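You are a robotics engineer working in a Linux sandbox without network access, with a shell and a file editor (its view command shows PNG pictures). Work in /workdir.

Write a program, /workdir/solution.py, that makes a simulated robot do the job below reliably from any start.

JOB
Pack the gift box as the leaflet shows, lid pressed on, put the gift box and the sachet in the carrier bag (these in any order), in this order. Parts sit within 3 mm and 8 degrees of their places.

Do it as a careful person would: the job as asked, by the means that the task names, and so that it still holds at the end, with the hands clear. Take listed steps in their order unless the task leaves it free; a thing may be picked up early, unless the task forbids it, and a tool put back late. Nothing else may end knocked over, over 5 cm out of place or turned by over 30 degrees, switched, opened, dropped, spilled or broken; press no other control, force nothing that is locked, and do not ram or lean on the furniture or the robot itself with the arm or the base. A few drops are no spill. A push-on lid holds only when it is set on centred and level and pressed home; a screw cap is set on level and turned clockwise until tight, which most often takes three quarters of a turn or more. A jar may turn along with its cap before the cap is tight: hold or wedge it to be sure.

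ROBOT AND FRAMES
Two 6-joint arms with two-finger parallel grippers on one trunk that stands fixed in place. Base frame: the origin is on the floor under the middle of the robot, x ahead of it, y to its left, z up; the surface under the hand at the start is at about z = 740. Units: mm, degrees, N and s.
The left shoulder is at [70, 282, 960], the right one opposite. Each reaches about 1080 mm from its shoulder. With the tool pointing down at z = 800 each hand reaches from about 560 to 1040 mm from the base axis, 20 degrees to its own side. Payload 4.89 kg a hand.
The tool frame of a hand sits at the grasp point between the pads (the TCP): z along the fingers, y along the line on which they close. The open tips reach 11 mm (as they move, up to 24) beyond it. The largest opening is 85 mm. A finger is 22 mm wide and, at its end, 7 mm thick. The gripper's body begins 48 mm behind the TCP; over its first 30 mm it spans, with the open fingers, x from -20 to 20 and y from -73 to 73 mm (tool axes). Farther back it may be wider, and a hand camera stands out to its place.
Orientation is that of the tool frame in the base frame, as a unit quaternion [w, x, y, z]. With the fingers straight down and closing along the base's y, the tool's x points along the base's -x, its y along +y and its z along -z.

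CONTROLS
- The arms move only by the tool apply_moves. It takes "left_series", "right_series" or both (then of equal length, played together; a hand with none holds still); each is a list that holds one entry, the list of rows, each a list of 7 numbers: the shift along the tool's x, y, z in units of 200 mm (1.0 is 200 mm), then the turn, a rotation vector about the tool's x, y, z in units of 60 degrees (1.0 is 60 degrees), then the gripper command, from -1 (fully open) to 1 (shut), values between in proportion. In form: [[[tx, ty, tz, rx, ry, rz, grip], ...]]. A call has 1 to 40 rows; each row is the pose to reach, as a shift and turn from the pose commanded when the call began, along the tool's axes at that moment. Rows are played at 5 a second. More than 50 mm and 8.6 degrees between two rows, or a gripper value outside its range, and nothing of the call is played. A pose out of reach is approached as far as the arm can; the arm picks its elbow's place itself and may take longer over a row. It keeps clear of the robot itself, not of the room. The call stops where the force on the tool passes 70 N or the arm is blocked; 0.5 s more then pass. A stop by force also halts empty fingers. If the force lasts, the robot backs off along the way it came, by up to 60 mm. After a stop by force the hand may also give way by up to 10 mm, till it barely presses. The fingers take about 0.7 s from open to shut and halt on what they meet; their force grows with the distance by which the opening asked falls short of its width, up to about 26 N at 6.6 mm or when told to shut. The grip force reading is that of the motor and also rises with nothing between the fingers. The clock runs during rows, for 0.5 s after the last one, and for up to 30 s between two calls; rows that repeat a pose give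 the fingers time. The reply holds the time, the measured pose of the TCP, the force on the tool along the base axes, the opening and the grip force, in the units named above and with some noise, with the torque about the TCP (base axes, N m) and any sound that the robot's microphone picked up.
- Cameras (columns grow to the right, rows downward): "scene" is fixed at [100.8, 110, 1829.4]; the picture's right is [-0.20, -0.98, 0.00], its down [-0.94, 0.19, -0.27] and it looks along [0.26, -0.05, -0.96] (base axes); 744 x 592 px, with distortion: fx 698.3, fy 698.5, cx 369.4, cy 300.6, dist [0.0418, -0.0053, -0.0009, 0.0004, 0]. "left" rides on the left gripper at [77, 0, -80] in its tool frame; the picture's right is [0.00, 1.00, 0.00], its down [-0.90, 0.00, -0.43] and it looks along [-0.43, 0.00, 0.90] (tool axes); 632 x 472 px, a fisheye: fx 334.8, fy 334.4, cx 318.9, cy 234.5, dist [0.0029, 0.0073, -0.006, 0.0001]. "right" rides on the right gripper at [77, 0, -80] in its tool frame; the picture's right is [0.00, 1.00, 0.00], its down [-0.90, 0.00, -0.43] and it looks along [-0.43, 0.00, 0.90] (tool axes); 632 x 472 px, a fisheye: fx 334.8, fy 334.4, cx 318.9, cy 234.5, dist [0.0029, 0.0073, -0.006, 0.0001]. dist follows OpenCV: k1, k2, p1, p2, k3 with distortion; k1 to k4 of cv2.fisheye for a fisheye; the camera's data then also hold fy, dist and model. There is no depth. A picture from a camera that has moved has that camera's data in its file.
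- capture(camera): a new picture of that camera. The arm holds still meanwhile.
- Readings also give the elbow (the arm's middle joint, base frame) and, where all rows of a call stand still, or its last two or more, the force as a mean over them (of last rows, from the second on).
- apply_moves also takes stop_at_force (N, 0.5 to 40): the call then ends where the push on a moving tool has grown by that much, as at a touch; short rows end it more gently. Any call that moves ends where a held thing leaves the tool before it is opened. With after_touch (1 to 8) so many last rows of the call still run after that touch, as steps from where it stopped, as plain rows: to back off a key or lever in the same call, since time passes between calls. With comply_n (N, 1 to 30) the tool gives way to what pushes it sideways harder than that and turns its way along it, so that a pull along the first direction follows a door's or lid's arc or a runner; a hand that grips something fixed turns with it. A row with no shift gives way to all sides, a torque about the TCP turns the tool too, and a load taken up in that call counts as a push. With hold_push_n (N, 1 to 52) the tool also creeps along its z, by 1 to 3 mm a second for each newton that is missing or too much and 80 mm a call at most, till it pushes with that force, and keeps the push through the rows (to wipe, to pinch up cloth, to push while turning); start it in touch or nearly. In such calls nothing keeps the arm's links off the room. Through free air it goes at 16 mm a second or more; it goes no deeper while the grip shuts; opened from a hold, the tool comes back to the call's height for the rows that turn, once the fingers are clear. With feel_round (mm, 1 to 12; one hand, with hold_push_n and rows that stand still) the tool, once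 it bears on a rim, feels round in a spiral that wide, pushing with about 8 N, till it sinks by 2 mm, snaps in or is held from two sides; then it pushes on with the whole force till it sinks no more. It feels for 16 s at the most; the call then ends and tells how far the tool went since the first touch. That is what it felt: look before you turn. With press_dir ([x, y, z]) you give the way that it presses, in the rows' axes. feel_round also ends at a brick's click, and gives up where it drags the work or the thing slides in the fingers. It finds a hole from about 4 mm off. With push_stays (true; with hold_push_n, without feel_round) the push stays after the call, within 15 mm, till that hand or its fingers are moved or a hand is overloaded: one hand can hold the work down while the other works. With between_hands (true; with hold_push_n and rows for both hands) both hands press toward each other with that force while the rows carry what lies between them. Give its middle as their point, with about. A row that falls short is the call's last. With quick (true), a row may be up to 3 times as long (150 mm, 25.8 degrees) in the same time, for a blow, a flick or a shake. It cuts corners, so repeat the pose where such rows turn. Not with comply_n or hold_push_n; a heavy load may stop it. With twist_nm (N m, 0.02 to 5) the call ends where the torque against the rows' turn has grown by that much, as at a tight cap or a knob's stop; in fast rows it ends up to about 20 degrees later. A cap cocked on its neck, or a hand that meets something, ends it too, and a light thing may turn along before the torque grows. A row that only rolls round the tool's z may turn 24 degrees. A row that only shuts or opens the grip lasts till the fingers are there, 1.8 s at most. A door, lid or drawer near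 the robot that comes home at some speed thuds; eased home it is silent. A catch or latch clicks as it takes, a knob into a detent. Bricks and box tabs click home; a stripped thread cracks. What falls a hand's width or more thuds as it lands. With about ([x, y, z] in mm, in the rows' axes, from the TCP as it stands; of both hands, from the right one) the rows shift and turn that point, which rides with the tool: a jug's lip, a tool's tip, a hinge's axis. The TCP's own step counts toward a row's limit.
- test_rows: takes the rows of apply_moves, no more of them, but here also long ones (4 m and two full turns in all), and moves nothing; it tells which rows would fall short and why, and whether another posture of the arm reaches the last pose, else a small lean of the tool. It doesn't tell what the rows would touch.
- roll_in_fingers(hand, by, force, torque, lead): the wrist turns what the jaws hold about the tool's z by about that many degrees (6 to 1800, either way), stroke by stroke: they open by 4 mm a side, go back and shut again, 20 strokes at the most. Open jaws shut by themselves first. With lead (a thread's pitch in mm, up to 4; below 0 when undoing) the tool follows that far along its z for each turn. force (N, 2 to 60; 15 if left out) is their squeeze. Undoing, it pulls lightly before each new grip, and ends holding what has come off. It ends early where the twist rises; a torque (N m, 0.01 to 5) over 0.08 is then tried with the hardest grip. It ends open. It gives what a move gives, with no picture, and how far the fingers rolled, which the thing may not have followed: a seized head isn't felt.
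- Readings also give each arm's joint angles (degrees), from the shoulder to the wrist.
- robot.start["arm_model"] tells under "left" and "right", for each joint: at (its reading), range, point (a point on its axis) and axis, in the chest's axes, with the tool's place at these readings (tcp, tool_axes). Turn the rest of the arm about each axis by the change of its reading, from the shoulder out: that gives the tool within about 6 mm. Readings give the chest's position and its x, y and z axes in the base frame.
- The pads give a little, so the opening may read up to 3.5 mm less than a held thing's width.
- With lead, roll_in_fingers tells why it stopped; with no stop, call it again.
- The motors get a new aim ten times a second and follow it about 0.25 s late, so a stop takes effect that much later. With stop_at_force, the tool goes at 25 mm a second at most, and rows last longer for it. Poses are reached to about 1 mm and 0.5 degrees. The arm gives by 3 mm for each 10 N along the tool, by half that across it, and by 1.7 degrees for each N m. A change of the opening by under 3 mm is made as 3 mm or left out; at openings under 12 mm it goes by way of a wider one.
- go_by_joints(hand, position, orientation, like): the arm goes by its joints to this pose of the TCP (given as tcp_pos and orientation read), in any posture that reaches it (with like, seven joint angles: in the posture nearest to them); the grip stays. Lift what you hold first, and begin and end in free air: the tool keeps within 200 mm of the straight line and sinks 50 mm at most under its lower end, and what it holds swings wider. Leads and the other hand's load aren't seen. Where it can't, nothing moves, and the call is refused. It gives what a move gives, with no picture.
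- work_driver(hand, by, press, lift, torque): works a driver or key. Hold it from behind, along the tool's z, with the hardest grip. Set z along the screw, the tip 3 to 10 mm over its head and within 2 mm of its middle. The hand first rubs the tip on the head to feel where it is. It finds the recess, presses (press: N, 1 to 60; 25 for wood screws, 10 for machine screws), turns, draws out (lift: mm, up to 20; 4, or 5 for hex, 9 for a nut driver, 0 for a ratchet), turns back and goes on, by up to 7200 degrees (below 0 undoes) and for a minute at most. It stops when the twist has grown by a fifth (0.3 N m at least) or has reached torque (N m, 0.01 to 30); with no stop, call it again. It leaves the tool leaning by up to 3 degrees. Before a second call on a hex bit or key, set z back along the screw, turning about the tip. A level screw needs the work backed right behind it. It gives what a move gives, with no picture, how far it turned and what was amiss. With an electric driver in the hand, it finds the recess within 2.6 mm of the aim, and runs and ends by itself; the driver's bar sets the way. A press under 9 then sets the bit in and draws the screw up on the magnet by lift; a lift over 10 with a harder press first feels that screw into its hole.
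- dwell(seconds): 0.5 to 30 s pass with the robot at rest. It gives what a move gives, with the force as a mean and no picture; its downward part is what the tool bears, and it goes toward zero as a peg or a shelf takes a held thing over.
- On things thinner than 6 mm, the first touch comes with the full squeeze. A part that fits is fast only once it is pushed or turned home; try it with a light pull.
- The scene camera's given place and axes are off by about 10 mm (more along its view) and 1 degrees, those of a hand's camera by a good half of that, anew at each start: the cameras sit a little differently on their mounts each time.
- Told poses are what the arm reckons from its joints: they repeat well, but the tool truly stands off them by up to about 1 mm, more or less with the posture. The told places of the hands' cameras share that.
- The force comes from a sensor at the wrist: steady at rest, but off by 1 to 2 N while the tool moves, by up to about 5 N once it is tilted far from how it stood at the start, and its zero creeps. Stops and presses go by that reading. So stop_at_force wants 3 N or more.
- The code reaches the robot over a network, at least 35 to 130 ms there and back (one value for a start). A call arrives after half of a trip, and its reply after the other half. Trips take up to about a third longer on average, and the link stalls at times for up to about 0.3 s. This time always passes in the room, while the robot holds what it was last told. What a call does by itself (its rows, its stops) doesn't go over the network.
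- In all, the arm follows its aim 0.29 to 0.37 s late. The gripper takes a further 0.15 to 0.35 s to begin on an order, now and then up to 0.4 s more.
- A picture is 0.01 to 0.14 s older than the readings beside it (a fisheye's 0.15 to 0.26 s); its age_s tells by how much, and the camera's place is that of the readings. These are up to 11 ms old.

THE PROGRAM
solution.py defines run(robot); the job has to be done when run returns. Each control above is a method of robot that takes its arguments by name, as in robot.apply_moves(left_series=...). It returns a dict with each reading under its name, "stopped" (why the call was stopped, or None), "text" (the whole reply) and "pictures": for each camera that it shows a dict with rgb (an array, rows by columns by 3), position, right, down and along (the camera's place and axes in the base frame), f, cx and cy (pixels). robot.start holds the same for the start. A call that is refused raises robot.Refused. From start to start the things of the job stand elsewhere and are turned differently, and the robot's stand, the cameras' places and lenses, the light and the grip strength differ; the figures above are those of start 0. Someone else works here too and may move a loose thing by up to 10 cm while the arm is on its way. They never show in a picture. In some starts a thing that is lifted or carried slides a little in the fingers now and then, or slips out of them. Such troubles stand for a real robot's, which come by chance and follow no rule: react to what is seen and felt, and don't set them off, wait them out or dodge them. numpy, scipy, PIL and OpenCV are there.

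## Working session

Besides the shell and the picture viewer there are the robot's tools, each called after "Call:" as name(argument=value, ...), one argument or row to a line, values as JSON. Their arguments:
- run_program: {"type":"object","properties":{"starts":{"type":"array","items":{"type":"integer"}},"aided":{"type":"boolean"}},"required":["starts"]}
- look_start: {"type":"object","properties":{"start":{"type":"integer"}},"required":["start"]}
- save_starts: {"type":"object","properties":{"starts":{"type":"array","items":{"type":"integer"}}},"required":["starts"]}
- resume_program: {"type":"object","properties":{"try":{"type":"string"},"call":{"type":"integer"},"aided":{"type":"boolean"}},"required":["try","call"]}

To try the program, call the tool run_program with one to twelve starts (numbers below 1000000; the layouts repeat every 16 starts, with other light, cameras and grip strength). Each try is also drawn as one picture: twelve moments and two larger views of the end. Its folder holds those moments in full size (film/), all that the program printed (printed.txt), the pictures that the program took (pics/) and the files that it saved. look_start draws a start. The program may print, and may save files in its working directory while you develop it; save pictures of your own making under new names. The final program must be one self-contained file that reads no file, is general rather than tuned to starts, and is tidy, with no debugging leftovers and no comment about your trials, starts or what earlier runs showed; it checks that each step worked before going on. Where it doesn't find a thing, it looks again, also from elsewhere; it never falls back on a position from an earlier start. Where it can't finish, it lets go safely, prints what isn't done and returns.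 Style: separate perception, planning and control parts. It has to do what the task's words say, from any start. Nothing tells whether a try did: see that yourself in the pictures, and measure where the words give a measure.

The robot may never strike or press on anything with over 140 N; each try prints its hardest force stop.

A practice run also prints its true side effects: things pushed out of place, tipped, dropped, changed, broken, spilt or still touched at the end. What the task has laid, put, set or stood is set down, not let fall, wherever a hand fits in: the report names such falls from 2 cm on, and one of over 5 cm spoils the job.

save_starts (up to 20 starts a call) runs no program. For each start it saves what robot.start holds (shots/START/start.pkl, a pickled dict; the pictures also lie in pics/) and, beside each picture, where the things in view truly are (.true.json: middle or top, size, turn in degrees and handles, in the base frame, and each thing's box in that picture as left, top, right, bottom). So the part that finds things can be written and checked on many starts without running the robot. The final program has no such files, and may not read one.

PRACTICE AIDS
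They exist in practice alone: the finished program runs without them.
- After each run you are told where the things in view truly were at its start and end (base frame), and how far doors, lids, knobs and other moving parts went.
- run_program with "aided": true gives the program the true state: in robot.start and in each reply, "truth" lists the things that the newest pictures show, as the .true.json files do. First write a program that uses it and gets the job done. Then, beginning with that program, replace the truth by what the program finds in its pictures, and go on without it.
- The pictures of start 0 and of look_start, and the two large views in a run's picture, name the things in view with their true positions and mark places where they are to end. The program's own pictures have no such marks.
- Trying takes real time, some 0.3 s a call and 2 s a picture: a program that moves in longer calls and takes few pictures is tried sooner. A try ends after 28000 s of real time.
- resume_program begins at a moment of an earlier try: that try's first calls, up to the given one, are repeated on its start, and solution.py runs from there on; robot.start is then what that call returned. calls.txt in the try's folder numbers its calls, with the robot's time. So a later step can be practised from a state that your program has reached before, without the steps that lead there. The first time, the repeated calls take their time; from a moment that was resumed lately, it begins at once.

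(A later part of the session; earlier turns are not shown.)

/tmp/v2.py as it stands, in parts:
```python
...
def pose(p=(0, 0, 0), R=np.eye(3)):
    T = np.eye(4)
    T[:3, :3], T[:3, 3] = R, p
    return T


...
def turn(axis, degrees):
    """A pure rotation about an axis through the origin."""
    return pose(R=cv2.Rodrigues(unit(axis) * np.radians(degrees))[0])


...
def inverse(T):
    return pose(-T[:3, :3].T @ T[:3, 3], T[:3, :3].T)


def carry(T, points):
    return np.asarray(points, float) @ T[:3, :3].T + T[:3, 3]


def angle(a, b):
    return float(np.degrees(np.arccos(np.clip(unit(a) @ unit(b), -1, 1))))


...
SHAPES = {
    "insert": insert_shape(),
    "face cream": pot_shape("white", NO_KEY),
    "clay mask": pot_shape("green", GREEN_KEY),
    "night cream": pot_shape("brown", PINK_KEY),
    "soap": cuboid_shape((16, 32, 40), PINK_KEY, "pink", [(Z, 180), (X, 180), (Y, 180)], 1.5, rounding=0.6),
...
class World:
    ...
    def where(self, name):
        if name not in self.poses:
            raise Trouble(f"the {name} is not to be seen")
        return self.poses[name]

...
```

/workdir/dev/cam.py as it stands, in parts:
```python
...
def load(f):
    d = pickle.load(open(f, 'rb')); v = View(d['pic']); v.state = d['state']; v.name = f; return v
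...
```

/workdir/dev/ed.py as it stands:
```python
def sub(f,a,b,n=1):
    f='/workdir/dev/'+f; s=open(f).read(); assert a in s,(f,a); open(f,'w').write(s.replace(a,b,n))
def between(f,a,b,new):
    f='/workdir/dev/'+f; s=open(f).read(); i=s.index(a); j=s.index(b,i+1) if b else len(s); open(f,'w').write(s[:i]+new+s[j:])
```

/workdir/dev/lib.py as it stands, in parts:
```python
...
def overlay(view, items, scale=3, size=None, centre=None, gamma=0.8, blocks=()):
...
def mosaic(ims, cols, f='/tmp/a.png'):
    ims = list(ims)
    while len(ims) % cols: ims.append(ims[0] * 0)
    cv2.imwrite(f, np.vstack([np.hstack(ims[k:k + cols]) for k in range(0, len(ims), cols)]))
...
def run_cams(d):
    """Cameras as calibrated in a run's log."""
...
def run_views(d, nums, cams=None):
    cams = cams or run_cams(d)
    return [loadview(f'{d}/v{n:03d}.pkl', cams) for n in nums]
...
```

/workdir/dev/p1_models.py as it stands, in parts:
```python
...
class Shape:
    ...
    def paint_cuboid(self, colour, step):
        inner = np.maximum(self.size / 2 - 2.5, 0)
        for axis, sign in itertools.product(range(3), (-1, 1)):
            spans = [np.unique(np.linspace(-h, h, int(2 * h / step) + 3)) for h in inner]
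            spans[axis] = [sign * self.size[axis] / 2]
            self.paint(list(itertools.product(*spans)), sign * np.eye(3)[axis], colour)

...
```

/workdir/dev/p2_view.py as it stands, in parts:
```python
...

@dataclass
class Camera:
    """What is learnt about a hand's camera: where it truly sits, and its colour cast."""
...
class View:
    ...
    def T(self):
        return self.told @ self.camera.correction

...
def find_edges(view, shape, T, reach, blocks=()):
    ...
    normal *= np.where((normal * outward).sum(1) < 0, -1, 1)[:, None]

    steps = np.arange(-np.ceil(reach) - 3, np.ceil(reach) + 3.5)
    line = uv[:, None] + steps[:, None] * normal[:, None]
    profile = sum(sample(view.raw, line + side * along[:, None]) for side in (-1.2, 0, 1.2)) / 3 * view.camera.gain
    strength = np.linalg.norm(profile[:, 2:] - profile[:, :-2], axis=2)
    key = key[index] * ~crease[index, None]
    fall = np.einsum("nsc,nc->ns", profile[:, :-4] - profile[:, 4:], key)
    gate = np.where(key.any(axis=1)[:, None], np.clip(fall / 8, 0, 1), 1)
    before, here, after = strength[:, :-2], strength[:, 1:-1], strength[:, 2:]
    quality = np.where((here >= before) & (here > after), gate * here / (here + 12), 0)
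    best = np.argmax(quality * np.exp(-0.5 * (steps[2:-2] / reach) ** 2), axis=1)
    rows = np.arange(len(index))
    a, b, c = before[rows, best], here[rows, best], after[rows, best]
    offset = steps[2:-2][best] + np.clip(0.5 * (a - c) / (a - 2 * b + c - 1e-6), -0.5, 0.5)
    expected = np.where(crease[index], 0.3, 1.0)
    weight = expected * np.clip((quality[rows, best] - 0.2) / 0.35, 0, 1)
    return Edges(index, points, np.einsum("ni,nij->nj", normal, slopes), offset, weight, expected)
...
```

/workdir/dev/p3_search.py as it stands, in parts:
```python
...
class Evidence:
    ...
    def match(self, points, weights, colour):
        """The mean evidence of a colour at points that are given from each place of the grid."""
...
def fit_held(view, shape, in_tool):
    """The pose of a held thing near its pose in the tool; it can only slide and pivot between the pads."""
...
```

```bash
cd /workdir && awk '/pack the lid 0/{f=1} /put the box/{f=0} f' runs/042_start344/log.txt | grep -v "capture\|newest" | cut -c1-190 | sed -n 1,130p
```

```text
===== pack the lid 0 
lid transfers 2 [('left', 0.4, True), ('right', 0.3, True)]
#335 t580.0 left  [361.9, 40.9, 878.5] F [-0.2, -0.2, 0.1] w 70.3 0.1  
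lid refit 1 [np.float64(0.92), np.float64(0.9)] 216 col 1.02 moved [-0.22  0.12  0.07] err [ 0.3  0.7 -0.4] tilt 0.0
#337 t581.4 left  [362.0, 40.9, 878.4] F [-0.3, -0.3, 0.0] w 73.6 0.0  
#339 t587.4 left  [374.3, 51.1, 862.5] F [0.1, -0.5, 0.7] w 73.6 0.1  
lid refit 2 [np.float64(0.72), np.float64(0.7)] 356 col 0.91 moved [ 0.49  0.47 -0.37] err [ 0.8  1.1 -0.7] tilt 0.0
lid around 0.53 104 (63.12829956333179, 0.0552231002739961)
#341 t589.6 left  [374.2, 52.7, 818.5] F [0.5, -0.2, 0.5] w 73.6 0.1  
lid refit 3 [np.float64(0.62), np.float64(0.61)] 496 col 0.86 moved [-0.01  0.01  0.06] err [ 0.8  1.1 -0.7] tilt 0.0
lid around 0.43 140 (0.67821530051888, 0.6366507922282265)
#343 t592.7 left {'stop_at_force': 6} [374.7, 52.2, 787.7] F [0.2, 0.0, 0.5] M [0.03, 0.01, 0.0] w 73.6 0.1  
#344 t594.5 left  [374.7, 52.2, 787.9] F [0.3, -0.2, 1.2] w 57.6 6.5  
TRUTH lid [375.0, 41.0, 767.0] -> [375.0, 41.0, 791.0] 0
#345 t596.2 left  [374.4, 51.4, 812.2] F [0.4, -0.8, -0.2] w 57.6 7.0  
lid lifted, error [ 0.   -0.    0.04  0.    0.16 -0.  ]
#347 t598.4 left  [471.6, 100.7, 868.2] F [0.2, -1.1, -0.5] w 57.6 6.4  
lid in hand [-0.15  0.39  0.51  0.26  0.37  0.17] s 0.39 98
TROUBLE the lid is not made out in the hand w348.pkl 
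===== pack the lid 1 recover
#349 t602.3 left {'stop_at_force': 8} [471.5, 100.5, 900.0] F [0.2, -1.0, 0.0] M [0.17, 0.01, -0.02] w 57.6 6.8  
lid transfers 8 [('left', 0.0, False), ('left', 0.0, False), ('left', 0.1, False), ('left', 0.1, False)]
#352 t614.4 left  [418.6, 344.5, 821.9] F [0.1, -1.0, 1.0] w 57.6 6.9  
lid in hand [-0.33  0.97  0.32  0.58 -0.18 -0.19] s 0.91 96
#354 t615.8 left  [418.8, 343.9, 798.6] F [0.9, -0.1, 0.3] w 57.6 6.9  
TRUTH lid [429.0, 344.0, 777.0] -> [430.0, 344.0, 767.0] 0
#355 t617.9 left {'stop_at_force': 3.5} [419.0, 343.9, 787.5] F [0.5, -1.0, 0.4] M [0.17, 0.05, -0.01] w 57.6 6.9 stopped in row 8 (left hand): the force on the tool changed by as much as wa
#356 t619.4 left  [419.1, 344.0, 787.5] F [0.4, -1.1, 0.4] w 68.0 0.0  
#357 t621.7 left  [419.2, 343.0, 842.6] F [0.6, -0.7, 0.6] w 68.0 0.1  
#359 t627.5 left  [459.5, -35.0, 958.1] F [0.7, 0.0, 0.1] w 68.0 0.0  
#362 t630.2 left  [459.6, 154.2, 961.3] F [1.0, -1.0, 0.5] w 68.0 0.0  
#365 t632.8 left  [478.8, 343.7, 961.2] F [0.5, -1.2, -0.1] w 68.0 0.1  
#368 t638.2 left  [464.9, 354.9, 959.4] F [0.3, -0.5, 0.4] w 68.0 0.0  
#371 t641.4 left  [443.8, 74.1, 961.4] F [0.4, -0.8, 0.3] w 68.0 0.0  
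#374 t646.0 left  [500.0, 288.7, 961.7] F [-0.4, -0.4, -0.1] w 68.0 0.0  
box refit 6 [np.float64(0.74), np.float64(0.72)] 891 col 0.94 moved [ 0.18 -0.42 -0.2 ] err [ 0.5 -0.2 -0. ] tilt 0.0
lid refit 6 [np.float64(0.91), np.float64(0.91)] 855 col 1.01 moved [ 0.23 -0.77 -0.39] err [-0.3  0.2 -1. ] tilt 0.0
rim 0 -117 upright 1.00
sachet refit 6 [np.float64(0.74), np.float64(0.74), np.float64(0.59)] 510 col 0.88 moved [ 0.02  0.   -0.11] err [ 0.   0.4 -0.4] tilt 0.0
===== pack the lid 1 
lid transfers 2 [('left', 0.6, True), ('right', 2.0, True)]
#379 t651.0 left  [429.2, 331.3, 877.9] F [1.1, -1.0, 0.8] w 68.0 0.0  
lid refit 1 [np.float64(0.96), np.float64(0.92)] 216 col 1.02 moved [-0.29 -0.36  0.64] err [-0.6 -0.1 -0.3] tilt 0.0
#381 t652.8 left  [429.3, 331.2, 877.9] F [1.0, -0.8, 0.7] w 72.0 0.1  
#383 t658.7 left  [419.6, 343.9, 862.8] F [0.5, -0.8, 0.9] w 72.0 0.0  
lid refit 2 [np.float64(0.9), np.float64(0.87)] 356 col 1.02 moved [ 0.27  0.83 -0.37] err [-0.3  0.7 -0.7] tilt 0.0
#385 t660.8 left  [419.4, 344.5, 817.9] F [0.5, -1.0, 0.6] w 72.0 0.1  
lid refit 3 [np.float64(0.9), np.float64(0.87)] 496 col 1.02 moved [-0.05  0.05  0.14] err [-0.4  0.8 -0.6] tilt 0.0
#387 t663.6 left {'stop_at_force': 6} [419.9, 344.7, 788.5] F [0.3, -0.1, 0.6] M [0.05, 0.03, 0.0] w 72.0 0.0  
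#388 t665.2 left  [419.9, 344.7, 788.7] F [0.3, -0.1, 1.1] w 57.6 7.7  
TRUTH lid [430.0, 345.0, 767.0] -> [429.0, 345.0, 792.0] 0
#389 t666.9 left  [419.3, 344.7, 813.5] F [0.5, 0.1, -0.1] w 57.6 7.8  
lid lifted, error [ 0.34  0.    0.72 -0.    0.11  0.  ]
#391 t673.5 left  [472.1, 98.7, 867.4] F [-0.2, -0.7, 0.2] w 57.1 8.0  
lid in hand [-0.89 -0.24  0.93 -0.18  0.6  -0.28] s 0.27 100
box refit 1 [np.float64(0.76), np.float64(0.71)] 44 col 0.98 moved [0.63 0.12 0.03] err [ 1.2 -0.1  0. ] tilt 0.0
#393 t676.4 left  [507.9, 101.2, 846.9] F [0.2, -0.5, 0.2] w 57.1 7.5  
lid in hand [-0.81 -0.32  0.5  -0.19  1.13 -0.52] s 0.23 103
box refit 2 [np.float64(0.76), np.float64(0.71)] 44 col 0.98 moved [ 0.  0. -0.] err [ 1.2 -0.  -0. ] tilt 0.0
#395 t680.5 left  [547.3, 103.6, 840.4] F [-0.4, -0.7, -0.4] w 58.0 13.5  
#396 t681.6 left  [547.3, 103.6, 840.4] F [-0.3, -0.8, -0.3] w 58.0 13.4  
#397 t686.2 left {'stop_at_force': 4.5} [548.0, 104.0, 806.5] F [-0.3, -0.6, -0.5] M [0.11, -0.04, -0.02] w 58.0 13.8 stopped in row 20 (left hand): the force on the tool changed by as much 
lid PECK 0 0 short 7.8
#398 t703.5 left {'hold_push_n': 6, 'feel_round': 4} [547.8, 103.3, 805.8] F [0.9, 2.3, 7.3] M [0.08, 0.12, -0.26] w 58.0 13.6  ['the left tool went since the first touch: [-0.3, -0.9, -0.1]
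lid PECK felt round [ 0.37 -0.44  7.08]
#399 t705.5 left  [547.5, 102.3, 835.9] F [0.3, -1.1, -0.4] w 58.0 13.8  
#401 t708.1 left  [472.0, 99.8, 869.1] F [0.4, 0.2, 0.2] w 58.0 13.5  
lid in hand [-1.13  0.07  0.81  0.03 -3.46  0.56] s 0.34 94
box refit 1 [np.float64(0.84), np.float64(0.88)] 34 col 0.97 moved [ 0.68 -1.5   0.  ] err [0.8 0.5 0. ] tilt 0.0
#403 t711.3 left  [508.2, 99.0, 846.8] F [0.3, -0.1, -0.3] w 58.0 13.9  
lid in hand [-0.77 -0.29  1.2  -0.14 -0.93  0.18] s 0.31 98
box refit 2 [np.float64(0.88), np.float64(0.88)] 33 col 0.97 moved [-0.01 -0.01 -0.  ] err [ 0.8  0.4 -0. ] tilt 0.0
#405 t714.9 left  [549.0, 102.2, 840.5] F [-0.3, -0.4, -0.1] w 58.0 13.6  
#406 t716.0 left  [548.1, 102.2, 840.5] F [0.0, -0.7, 0.0] w 58.0 13.5  
#407 t720.7 left {'stop_at_force': 4.5} [548.0, 102.0, 805.8] F [-0.3, -0.8, 1.4] M [0.13, -0.12, 0.0] w 58.0 13.5 stopped in row 20 (left hand): the force on the tool changed by as much as 
lid PECK 0 0 short 7.1
#408 t738.0 left {'hold_push_n': 6, 'feel_round': 4} [548.6, 100.9, 805.6] F [1.1, -0.2, 4.9] M [0.05, -0.04, 0.17] w 58.0 13.7  ['the left tool went since the first touch: [0.3, -1.2, 0.0]'
lid PECK felt round [ 0.27 -1.26  6.84]
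#409 t739.9 left  [547.3, 100.8, 836.1] F [0.2, -0.4, -0.3] w 58.0 13.5  
#411 t742.6 left  [472.9, 97.3, 869.4] F [0.3, -0.4, 0.4] w 58.0 12.7  
lid in hand [-1.   -0.06  0.79  0.04 -2.42  0.35] s 0.30 95
box refit 1 [np.float64(0.85), np.float64(0.85)] 31 col 0.98 moved [ 0.   -1.21 -0.  ] err [ 0.8  0.2 -0. ] tilt 0.0
#413 t745.8 left  [509.1, 98.1, 846.3] F [-0.5, 0.2, -0.3] w 58.0 14.0  
lid in hand [-0.82  0.29  2.61  0.14 -2.37  0.53] s 0.42 97
box refit 2 [np.float64(0.79), np.float64(0.89)] 54 col 0.98 moved [ 0.07  0.01 -0.02] err [ 0.9  0.2 -0. ] tilt 0.0
#415 t748.6 left  [548.0, 100.4, 843.9] F [0.2, -0.6, 0.1] w 58.0 13.8  
#416 t749.7 left  [548.1, 99.5, 843.7] F [0.1, -0.1, -0.1] w 58.0 13.5  
#417 t754.6 left {'stop_at_force': 4.5} [547.9, 99.5, 807.1] F [0.1, 0.2, 0.1] M [0.05, -0.01, -0.02] w 58.0 13.8 stopped in row 21 (left hand): the force on the tool changed by as much as w
lid PECK -1.1 0 short 5.3
#418 t771.9 left {'hold_push_n': 6, 'feel_round': 4} [548.5, 99.6, 805.4] F [-1.8, -0.8, 5.8] M [-0.01, 0.06, -0.07] w 58.0 13.3  ['the left tool went since the first touch: [0.5, 0.3, -0.5]
lid PECK felt round [ 0.57 -1.12  3.64]
#419 t773.6 left  [548.4, 99.6, 805.5] F [0.2, -1.0, 0.2] w 68.8 0.1  ['heard: snap']
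#420 t775.3 left  [548.6, 99.1, 832.7] F [0.4, -0.5, -0.6] w 68.8 0.0  
#421 t776.4 left  [548.5, 99.1, 832.6] F [0.3, -0.6, -0.4] w 68.8 0.1  
lid SEAT [ 0.12 -0.46  1.33  0.12  0.61  0.45] rise 2.4 s 0.56 140 col 0.75
===== press the lid on 0 
#424 t778.5 left  [549.9, 90.3, 851.4] F [0.1, -0.5, -0.2] w 68.8 0.2  
#425 t780.5 left  [549.9, 90.3, 851.4] F [0.1, -0.3, 0.1] w 0.0 33.5  
#426 t781.9 left  [549.6, 90.3, 837.5] F [-0.5, -0.3, 0.0] w 0.0 33.6  
#427 t784.7 left {'stop_at_force': 4} [549.6, 90.4, 821.3] F [0.5, 0.2, 0.6] M [-0.01, 0.0, -0.01] w 0.0 32.3 stopped in row 11 (left hand): the force on the tool changed by as much as was a
#428 t787.4 left {'hold_push_n': 8} [549.9, 90.2, 821.1] F [-0.9, 0.9, 7.4] M [0.02, 0.05, -0.01] w 0.0 32.2  
#429 t789.1 left  [549.6, 90.5, 867.7] F [0.0, 0.0, -0.2] w 0.0 33.9  
snapped True height -0.1
```

```bash
cd /workdir && python3 - <<'E'
exec(open('/workdir/dev/lib.py').read())
d='/workdir/runs/042_start344'
V=run_views(d,[348,353,392,394,402,414])
w=pickle.load(open(d+'/w348.pkl','rb'))
ims=[]
for v in V:
    f=fit_held(v,SHAPES['lid'],w['load'][1])
    t=[t for t in v.truth if t['name']=='gold box lid']
    print(round(f.support,2), f.T[:3,3], angle(f.T[:3,2],Z), t and (t[0]['centre'],t[0].get('tilt'),t[0].get('yaw')))
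    ims.append(overlay(v,[(SHAPES['lid'],f.T)],scale=1))
mosaic(ims,3)
E
```

```text
0.39 [472.61  90.41 846.14] 0.33294822435154897 ([472.0, 90.0, 847.0], 0, -86.0)
0.91 [429.07 345.61 800.05] 0.5096621512588747 ([429.0, 345.0, 801.0], 0, 1.0)
0.24 [472.46  87.89 845.07] 0.13768054867710783 ([472.0, 89.0, 838.0], 3, -87.0)
0.36 [509.19  91.55 816.75] 2.64160057344069 ([509.0, 91.0, 817.0], 3, -87.0)
0.34 [472.53  88.96 846.53] 3.646778298582589 ([473.0, 90.0, 840.0], 0, -87.0)
0.43 [510.2   87.63 821.41] 2.3399718918563215 ([510.0, 88.0, 817.0], 0, -87.0)
```

View /tmp/a.png

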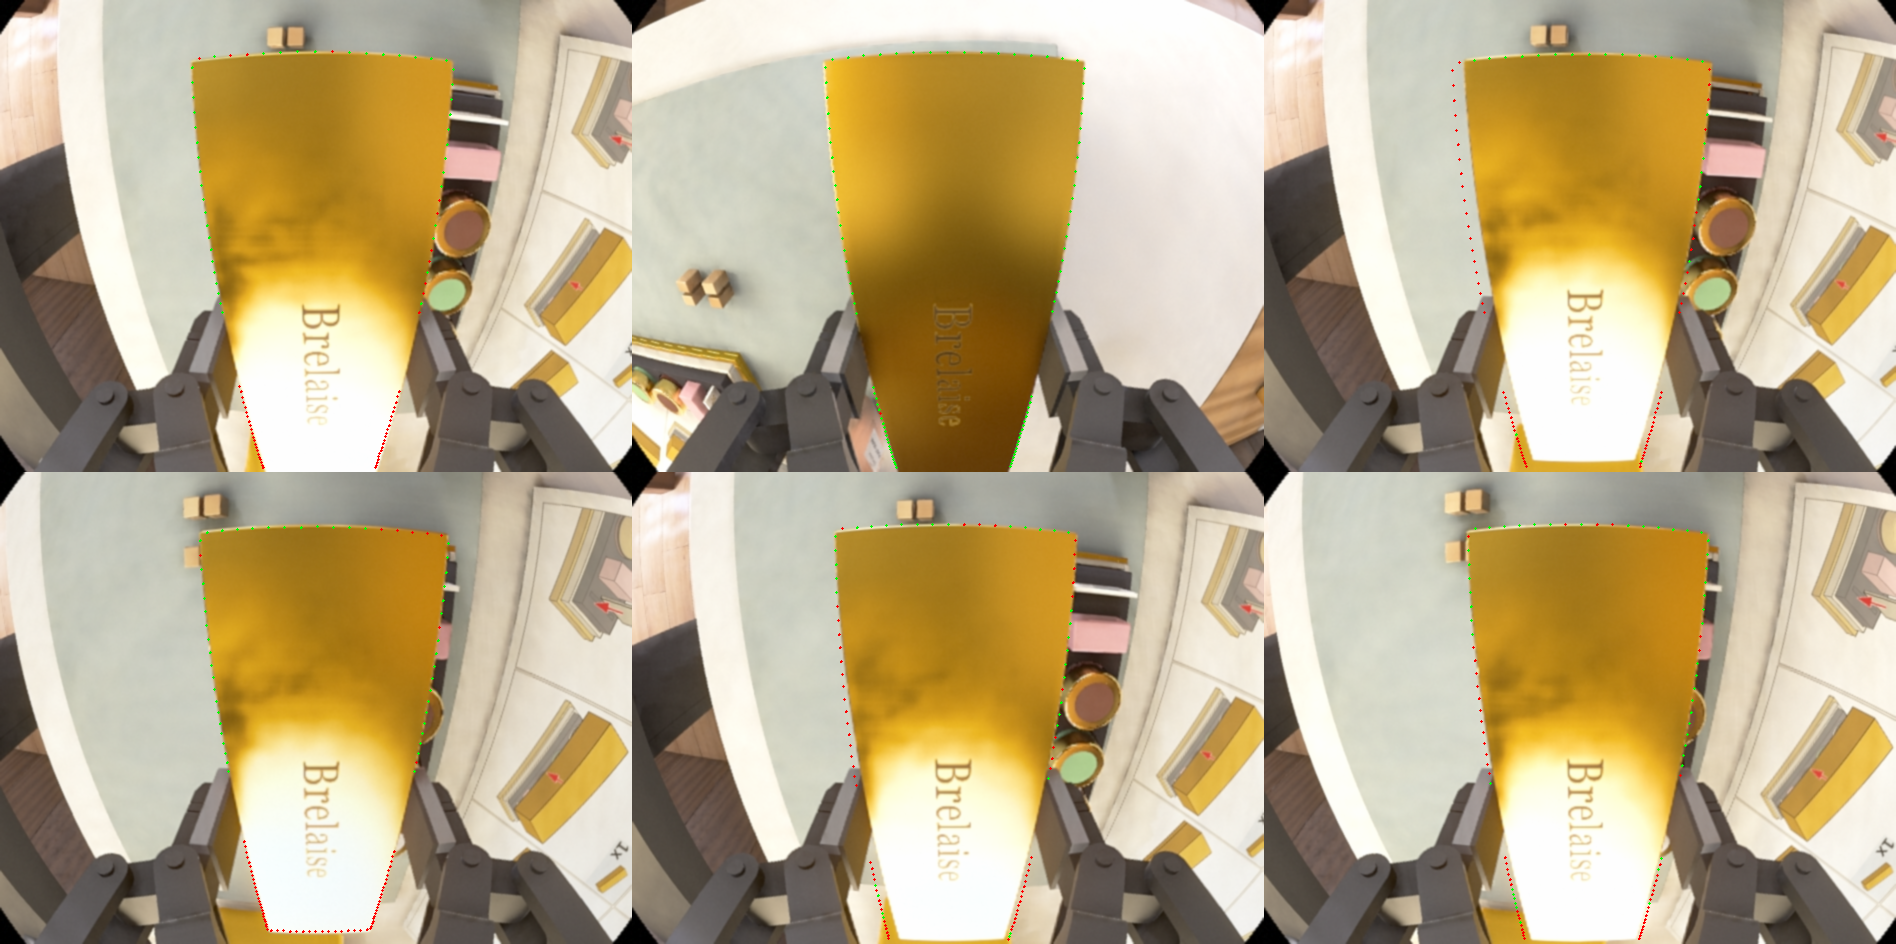

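```bash
cd /workdir && cat dev/t_inhand.py; grep -n "_KEY" dev/p1_models.py | head -40; grep -h "lid in hand" runs/0[34]*/log.txt | awk '{for(i=1;i<=NF;i++) if($i=="s") print substr($(i+1),1,3)}' | sort | uniq -c;  grep -h "box in hand" runs/0[34]*/log.txt | awk '{for(i=1;i<=NF;i++) if($i=="s") print substr($(i+1),1,3)}' | sort | uniq -c
```

```text
exec(open('/workdir/dev/t_dump.py').read())
import re
tot=collections.Counter()
for d in sorted(glob.glob('/workdir/runs/'+sys.argv[1])):
    if not os.path.exists(d+'/log.txt'): continue
    L=open(d+'/log.txt').read().split('\n'); cap=None; ref=None; est=None; tcp=None
    cams={'left':Camera(),'right':Camera()}
    for l in L:
        if ' capture ' in l: cap=int(l.split()[0][1:])
        if ' lifted, error' in l: ref=None; est=np.zeros(6); first=True
        m=re.match(r'(.*) in hand \[(.*)\] s (\S+) (\d+)',l)
        if m and est is not None:
            name=m.group(1); ch=np.array(m.group(2).split(),float); s=float(m.group(3))
            dd=pickle.load(open(f'{d}/v{cap:03d}.pkl','rb'))
            if not dd['truth']: continue
            tr={NAMES.get(t['name']):t for t in dd['truth']}; t=tr.get('lid' if name=='box' and 'lid' in tr and np.linalg.norm(np.subtract(tr['lid']['centre'],dd['tcp']))<50 else name)
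            if not t: continue
            p=dd['pic']; R=np.column_stack([p['right'],p['down'],p['along']])@CAMERA_MOUNT[:3,:3].T
            q=(np.array(t['centre'])-dd['tcp'])@R; tot[name]+=1
            dq=q-ref if ref is not None else None
            if s>0.4 and (np.abs(ch[:3]).max()>2.2 or np.abs(ch[3:]).max()>3) or (dq is not None and np.abs(dq).max()>2.5):
                print(d[-12:],cap,name,'fit',ch.round(1),'s',s,'truth moved',None if dq is None else dq.round(0),'at',q.round(0),'tilt',t.get('tilt'))
            ref=q
print(tot)
39:GOLD_KEY = np.array([0.6, 0.4, -1.0])
40:PINK_KEY = np.array([1.0, -1.0, 0.0])
41:COPPER_KEY = np.array([1.0, -0.5, -1.0])
42:GREEN_KEY = np.array([-0.4, 1.0, -0.6])
43:WHITE_KEY = np.array([0.0, 0.0, 0.6])
44:DARK_KEY = np.array([-0.2, -0.2, -0.2])
45:MAT_KEY = np.array([-1.0, 0.8, 0.0])
46:NO_KEY = np.zeros(3)
68:    def line(self, a, b, face1, face2, kind, key=NO_KEY, out=None, step=2.5):
76:    def loop(self, ring, key=NO_KEY, step=2.5):
158:                circle(15.6, 19.8)], [key, key, NO_KEY, NO_KEY], 1.5)
172:    shape = cuboid_shape((34, 2, 40), WHITE_KEY, "white", [(Z, 180), (Y, 180), (X, 180)], 1.2, creases=False)
173:    shape.edges[np.abs(shape.edges[:, 5]) > 0.9, 15:18] = NO_KEY
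187:    shape.loop(rectangle(3.6, 35.6, z, SLOT_X), DARK_KEY / 2)
191:    shape = cuboid_shape(INSERT_SIZE, DARK_KEY, "dark", [(Z, 360), (X, 360), (Y, 360)], 3.0)
202:            shape.line(a, b, Z, sign * side, OUTLINE, WHITE_KEY, step=3.0)
203:    for ring, key in ((rectangle(183.4, 51.4, 1), WHITE_KEY), (rectangle(189.8, 57.6, -8.5), GOLD_KEY)):
213:        shape.line(a, b, Z, side, CORNER, DARK_KEY)
231:        shape.line(a, b, -Z, -Z, MARK, -WHITE_KEY, side, 3.5)
243:    shape.loft(rings, [COPPER_KEY], 3.0, creases=False)
246:    shape.edges[label, 15:18] = NO_KEY
262:    shape.loft([rectangle(237, 130, -BAG_RIM), rectangle(238, 133.3, BAG_RIM)], [GOLD_KEY], 5.0, creases=False)
275:    shape.loop(rectangle(520, 260, 3), MAT_KEY, 10.0)
285:    shape.loop(rectangle(420, 301, 0), -DARK_KEY, 8.0)
291:    "face cream": pot_shape("white", NO_KEY),
292:    "clay mask": pot_shape("green", GREEN_KEY),
293:    "night cream": pot_shape("brown", PINK_KEY),
294:    "soap": cuboid_shape((16, 32, 40), PINK_KEY, "pink", [(Z, 180), (X, 180), (Y, 180)], 1.5, rounding=0.6),
296:    "lid": cuboid_shape((190, 58, 41), GOLD_KEY, "gold", [(Z, 180), (X, 360), (Y, 360), (-Z, 180)], 3.5, rounding=0.2),
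299:    "shut box": cuboid_shape((190, 58, 51), GOLD_KEY, "gold", [(Z, 180), (Y, 180)], 3.5, rounding=0.2),
      2 0.2
      4 0.3
     25 0.4
     14 0.5
     26 0.6
     92 0.7
     83 0.8
     19 0.9
      9 0.3
     44 0.4
     50 0.5
     22 0.6
     13 0.7
      2 0.8
```

```bash
cd /workdir && sed -n 55,125p dev/p1_models.py; sed -n 286,315p dev/p1_models.py; grep -n "def cuboid_shape" -A16 dev/p1_models.py
```

```text
    An OUTLINE edge shows only against the background, a CORNER also between two faces in view,
    and a MARK wherever its face is in view. rests lists the directions of the thing that may
    point up, each with the turn about the vertical after which the thing looks the same (0 if round).
    sure is the share of its edges that a search has to see.
    """

    def __init__(self, size, rests):
        self.size, self.rests = np.array(size, float), rests
        self.symmetries = [turn(Z, yaw) for yaw in range(0, 360, rests[0][1] or 15)]
        self.solids = [block(-self.size / 2, self.size / 2)]
        self.blinds, self.sure = [], 0.55
        self.edges, self.paints, self.corners = np.zeros((0, 19)), np.zeros((0, 7)), np.zeros((0, 3))

    def line(self, a, b, face1, face2, kind, key=NO_KEY, out=None, step=2.5):
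        a, b = np.asarray(a, float), np.asarray(b, float)
        count = max(1, int(np.linalg.norm(b - a) / step))
        out = unit(np.add(face1, face2)) if out is None else out
        rows = [[*(a + (b - a) * (k + 0.5) / count), *unit(b - a), *face1, *face2, *out, *key, kind]
                for k in range(count)]
        self.edges = np.vstack([self.edges, rows])

    def loop(self, ring, key=NO_KEY, step=2.5):
        """A closed line on a level face; the key is higher inside."""
        for a, b, side in sides_of(ring):
            self.line(a, b, Z, Z, MARK, key, side, step)

    def loft(self, rings, keys, step=2.5, creases=True):
        """A convex body through level rings, from the foot up; one key for each band."""
        rings = np.array(rings, float)
        self.corners = np.vstack([self.corners, *rings])
        after = np.roll(rings, -1, axis=1)
        sides = unit(np.cross(after[1:] - rings[:-1], rings[1:] - after[:-1]))
        bands = [np.tile(-Z, (rings.shape[1], 1)), *sides, np.tile(Z, (rings.shape[1], 1))]
        for level, ring in enumerate(rings):
            key = keys[min(level, len(keys) - 1)]
            for k, point in enumerate(ring):
                edges = [(after[level, k], bands[level][k], bands[level + 1][k])]
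                if level < len(sides):
                    edges.append((rings[level + 1, k], sides[level, k - 1], sides[level, k]))
                for end, face1, face2 in edges:
                    kind = CORNER if creases and face1 @ face2 < 0.5 else OUTLINE
                    self.line(point, end, face1, face2, kind, key, step=step)

    def paint(self, points, normals, colour):
        """Sample points that show the given colour."""
        points = np.asarray(points, float)
        rows = [points, np.broadcast_to(normals, points.shape), np.full((len(points), 1), COLOURS.index(colour))]
        self.paints = np.vstack([self.paints, np.hstack(rows)])

    def paint_cuboid(self, colour, step):
        inner = np.maximum(self.size / 2 - 2.5, 0)
        for axis, sign in itertools.product(range(3), (-1, 1)):
            spans = [np.unique(np.linspace(-h, h, int(2 * h / step) + 3)) for h in inner]
            spans[axis] = [sign * self.size[axis] / 2]
            self.paint(list(itertools.product(*spans)), sign * np.eye(3)[axis], colour)

    def leanings(self):
        """Like rests, the directions that may point up when the thing leans on something."""
        if self.solids[0].round:
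            tilts = [(0, tilt) for tilt in (22, 45, 68, 112, 135, 158)]
        elif self.size.max() > 100:
            tilts = [(0, tilt) for tilt in (15, 30, 45, 60, 75)] + [(90, 8), (90, 16)]
        else:
            tilts = list(itertools.product((0, 45, 90, 135), (25, 50, 75))) + [(45, 90), (135, 90)]
        return [((turn(Z, bearing) @ turn(X, tilt))[:3, 2], 360) for bearing, tilt in tilts]

    def lowest(self, T):
        return float(carry(T, self.corners)[:, 2].min())

    def resting(self, up, yaw, place):
        """The pose of the thing on a level place, with one of its directions pointing up."""
    return shape


SHAPES = {
    "insert": insert_shape(),
    "face cream": pot_shape("white", NO_KEY),
    "clay mask": pot_shape("green", GREEN_KEY),
    "night cream": pot_shape("brown", PINK_KEY),
    "soap": cuboid_shape((16, 32, 40), PINK_KEY, "pink", [(Z, 180), (X, 180), (Y, 180)], 1.5, rounding=0.6),
    "tag": tag_shape(),
    "lid": cuboid_shape((190, 58, 41), GOLD_KEY, "gold", [(Z, 180), (X, 360), (Y, 360), (-Z, 180)], 3.5, rounding=0.2),
    "lid's rim": rim_shape(),
    "box": box_shape(),
    "shut box": cuboid_shape((190, 58, 51), GOLD_KEY, "gold", [(Z, 180), (Y, 180)], 3.5, rounding=0.2),
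    "sachet": sachet_shape(),
    "bag": bag_shape(),
    "mat": mat_shape(),
    "leaflet": leaflet_shape(),
}

# What the leaflet shows: the parts in their order, each with its place in the box.
PLACES = {
    "insert": shift(z=7),
    "face cream": shift(WELLS_X[0], 0, 15),
    "clay mask": shift(WELLS_X[1], 0, 15),
    "night cream": shift(WELLS_X[2], 0, 15),
    "soap": shift(POCKET_X, 0, 15),
    "tag": shift(SLOT_X, 0, 15) @ turn(Z, 90),
    "lid": shift(z=21.5),
}
144:def cuboid_shape(size, key, colour, rests, step, rounding=0.0, creases=True):
145-    shape = Shape(size, rests)
146-    length, width, height = shape.size - rounding
147-    shape.loft([rectangle(length, width, z) for z in (-height / 2, height / 2)], [key], step, creases)
148-    shape.paint_cuboid(colour, 4 * step)
149-    return shape
150-
151-
152-def pot_shape(colour, key):
153-    """A round pot with a gold cap that bears a disc of the pot's colour."""
154-    shape = Shape((34, 34, 40), [(Z, 0), (X, 360), (-Z, 0)])
155-    shape.solids[0].round = True
156-    cap_foot = 7.2
157-    shape.loft([circle(15.6, -19.8), circle(17, -18.4), circle(16.95, cap_foot), circle(16.8, 18.6),
158-                circle(15.6, 19.8)], [key, key, NO_KEY, NO_KEY], 1.5)
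159-    shape.loop(circle(11.55, 20))
160-    for a, b, side in sides_of(circle(17, cap_foot)):
```

```bash
cd /workdir && python3 - <<'E'
exec(open('/workdir/dev/ed.py').read())
sub('p2_view.py','''    gate = np.where(key.any(axis=1)[:, None], np.clip(fall / 8, 0, 1), 1)
''','''    if shape.glossy and np.linalg.norm(T[:3, 3] - view.T[:3, 3]) < GLARE_RANGE:
        whiteness = (profile / view.camera.gain).min(axis=2)
        fall = np.where(whiteness[:, :-4] > 235, np.maximum(fall, whiteness[:, :-4] - whiteness[:, 4:]), fall)
    gate = np.where(key.any(axis=1)[:, None], np.clip(fall / 8, 0, 1), 1)
''')
sub('p2_view.py','''@dataclass
class Edges:''','''# From nearer than this, a lamp's glare may whiten much of a glossy face.
GLARE_RANGE = 200.0


@dataclass
class Edges:''')
sub('p1_models.py','self.blinds, self.sure = [], 0.55','self.blinds, self.sure, self.glossy = [], 0.55, False')
sub('p1_models.py','''    shape.paint_cuboid(colour, 4 * step)
''','''    shape.paint_cuboid(colour, 4 * step)
    shape.glossy = colour == "gold"
''')
E
cat > dev/t_glare.py <<'E'
exec(open('/workdir/dev/lib.py').read())
import re
part=int(sys.argv[1]); k=0
for d in sorted(glob.glob('/workdir/runs/0[34][0-9]_*')):
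    if not os.path.exists(d+'/log.txt') or d.split('/')[-1][:3] not in ('033','034','036','037','041','042'): continue
    L=open(d+'/log.txt').read().split('\n'); cams=run_cams(d)
    for l in L:
        if ' capture ' in l: cap=int(l.split()[0][1:])
        m=re.match(r'(lid|box) in hand \[(.*)\] s (\S+) (\d+)',l)
        if not m or float(m.group(3))>0.66: continue
        k+=1
        if k%2!=part: continue
        v=run_views(d,[cap],cams)[0]
        t=[t for t in v.truth or [] if t['name']=='gold box lid']
        if not t: continue
        name=m.group(1); sh=SHAPES['lid' if name=='lid' else 'shut box']
        c=np.array(t[0]['centre'])-(0 if name=='lid' else 5)*Z
        q=carry(inverse(v.tool),c)
        if abs(v.tool[2,2])<0.99 or np.linalg.norm(q)>50: continue
        out=[]
        for up in (0,8):
            g=pose((q[0],0,q[2]-up),turn(Y,180)[:3,:3])
            for gl in (False,True):
                sh.glossy=gl
                f=fit_held(v,sh,g); e=carry(inverse(v.tool),f.T[:3,3])-q
                out+= [f.support,e[0],e[2],angle(f.T[:3,2],Z)-t[0].get('tilt',0)]
        print(d[-12:],cap,name,' '.join('%.2f'%x for x in out),flush=True)
E
for k in 0 1; do OMP_NUM_THREADS=1 timeout 500 python3 dev/t_glare.py $k > /tmp/g_$k.txt 2>&1 & done; wait; python3 - <<'E'
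import numpy as np
R=[l.split() for k in (0,1) for l in open(f'/tmp/g_{k}.txt')]
for name in ('lid','box'):
    A=np.array([r[3:] for r in R if r[2]==name],float).reshape(-1,4,4); print(name,len(A))
    for j,t in enumerate(['true old','true new','slid old','slid new']):
        a=A[:,j]; good=(np.abs(a[:,1:3]).max(1)<2.8)&(np.abs(a[:,3])<2.5); acc=a[:,0]>0.4
        print('  ',t,'median s %.2f'%np.median(a[:,0]),'accepted good',(acc&good).sum(),'accepted bad',(acc&~good).sum(),'rejected',(~acc).sum())
for r in R:
    a=np.array(r[3:],float).reshape(4,4)
    if r[2]=='lid' and any(x[0]<=0.4 or np.abs(x[1:3]).max()>2.8 or abs(x[3])>2.5 for x in a[[1,3]]): print(r[:3],a.round(1).tolist())
E
```

```text
lid 42
   true old median s 0.46 accepted good 34 accepted bad 0 rejected 8
   true new median s 0.52 accepted good 42 accepted bad 0 rejected 0
   slid old median s 0.49 accepted good 35 accepted bad 2 rejected 5
   slid new median s 0.54 accepted good 40 accepted bad 1 rejected 1
box 98
   true old median s 0.50 accepted good 86 accepted bad 0 rejected 12
   true new median s 0.54 accepted good 89 accepted bad 1 rejected 8
   slid old median s 0.52 accepted good 57 accepted bad 32 rejected 9
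   slid new median s 0.55 accepted good 62 accepted bad 30 rejected 6
['037_start313', '367', 'lid'] [[0.6, -0.0, 0.8, -0.2], [0.6, -0.0, 0.8, -0.2], [0.7, 11.2, 1.3, 0.2], [0.7, 11.2, 1.3, 0.2]]
['037_start314', '340', 'lid'] [[0.5, 0.1, 0.6, 0.3], [0.5, 0.1, 0.6, 0.3], [0.4, -1.2, -6.9, 1.8], [0.4, -1.2, -6.9, 1.8]]
```

```bash
cd /workdir && python3 - <<'E'
import numpy as np
R=[l.split() for k in (0,1) for l in open(f'/tmp/g_{k}.txt')]
for r in sorted(R):
    a=np.array(r[3:],float).reshape(4,4)
    if r[2]=='box' and any(x[0]>0.4 and (np.abs(x[1:3]).max()>2.8 or abs(x[3])>2.5) for x in a[[1,3]]): print(r[:2],a[[1,3]].round(1).tolist())
E
python3 - <<'E'
exec(open('/workdir/dev/lib.py').read())
import re
ims=[]
for d in sorted(glob.glob('/workdir/runs/042_*'))[:9]:
    for l in open(d+'/log.txt'):
        if ' capture ' in l: cap=int(l.split()[0][1:])
        if l.startswith('box in hand'):
            v=run_views(d,[cap])[0]; ims.append(v.rgb[...,::-1].copy()); cv2.putText(ims[-1],d[-3:]+' '+l.split(' s ')[1].strip(),(10,30),0,0.8,(0,0,255),2); break
mosaic(ims,3)
E
```

```text
['033_start160', '354'] [[0.7, 11.5, -0.7, 0.1], [0.6, 11.1, -0.7, 0.2]]
['033_start163', '299'] [[0.4, -0.4, -0.4, 0.3], [0.5, 6.8, -0.4, 0.3]]
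['033_start164', '327'] [[0.5, -0.5, -0.2, 0.2], [0.5, 6.9, -0.1, 0.1]]
['033_start169', '351'] [[0.7, -0.1, -0.6, 0.3], [0.8, 7.0, -0.7, 0.4]]
['033_start171', '409'] [[0.4, -0.1, -0.4, 0.3], [0.4, 7.2, -4.0, 3.7]]
['034_start174', '320'] [[0.6, 0.0, -0.8, 0.5], [0.7, 7.0, -1.0, 0.7]]
['034_start174', '323'] [[0.8, 0.0, -0.3, 0.4], [0.9, 7.0, -0.1, 0.3]]
['034_start175', '327'] [[0.4, 0.0, -0.8, 0.3], [0.5, 9.1, -0.9, 0.2]]
['034_start176', '346'] [[0.4, 0.1, -0.5, 0.2], [0.4, 7.1, -3.7, 2.9]]
['034_start178', '305'] [[0.5, 0.0, -0.6, 0.4], [0.5, 7.0, -0.6, 0.4]]
['034_start179', '324'] [[0.9, -0.0, -1.2, -0.6], [0.9, 7.0, -1.2, -0.6]]
['034_start180', '327'] [[0.4, -0.0, -0.9, 0.3], [0.5, 7.0, -2.2, 1.5]]
['034_start181', '330'] [[0.8, -0.9, -0.9, 0.1], [0.8, 6.9, -0.9, 0.0]]
['036_start301', '375'] [[0.5, 0.1, -1.6, 0.2], [0.5, 7.2, -1.6, 0.2]]
['036_start302', '358'] [[0.4, -0.3, -0.5, 0.6], [0.5, 7.0, -0.2, 0.4]]
['036_start305', '311'] [[0.5, -0.0, -0.5, -0.5], [0.5, 7.4, -1.6, 0.6]]
['036_start306', '313'] [[0.4, -0.0, -0.7, 0.4], [0.4, 6.5, -1.6, 1.1]]
['036_start309', '350'] [[0.4, 0.1, -1.0, 0.0], [0.5, 7.4, -3.4, 2.8]]
['036_start310', '329'] [[0.4, 0.2, -1.1, 0.5], [0.5, 7.3, -2.6, 1.7]]
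['037_start312', '398'] [[0.5, 1.0, -0.1, 0.2], [0.5, 7.9, -0.2, 0.2]]
['037_start312', '401'] [[0.4, 0.5, -0.6, 0.4], [0.5, 6.7, -3.8, 3.4]]
['037_start313', '457'] [[0.5, 0.0, -0.4, 0.5], [0.5, 6.9, -0.5, 0.7]]
['037_start314', '390'] [[0.7, -0.2, -1.8, -0.5], [0.8, 7.1, -1.8, -0.5]]
['037_start317', '331'] [[0.4, -1.3, -0.5, -0.5], [0.4, 0.8, -7.3, -0.0]]
['037_start319', '385'] [[0.3, 0.2, -0.3, 0.6], [0.4, 6.9, -5.3, 3.2]]
['037_start320', '349'] [[0.4, -0.2, -1.0, -0.7], [0.5, -0.8, -2.9, 0.5]]
['037_start323', '302'] [[0.4, 0.5, -1.4, 1.1], [0.5, -1.0, -7.3, 3.0]]
['042_start335', '375'] [[0.6, -0.1, -1.0, 0.6], [0.6, 7.0, -1.1, 0.6]]
['042_start337', '306'] [[0.5, 0.0, 0.1, 0.2], [0.5, -7.1, -2.9, 0.8]]
['042_start344', '460'] [[0.6, 2.2, -0.7, 0.2], [0.6, 3.8, -0.7, 0.1]]
```

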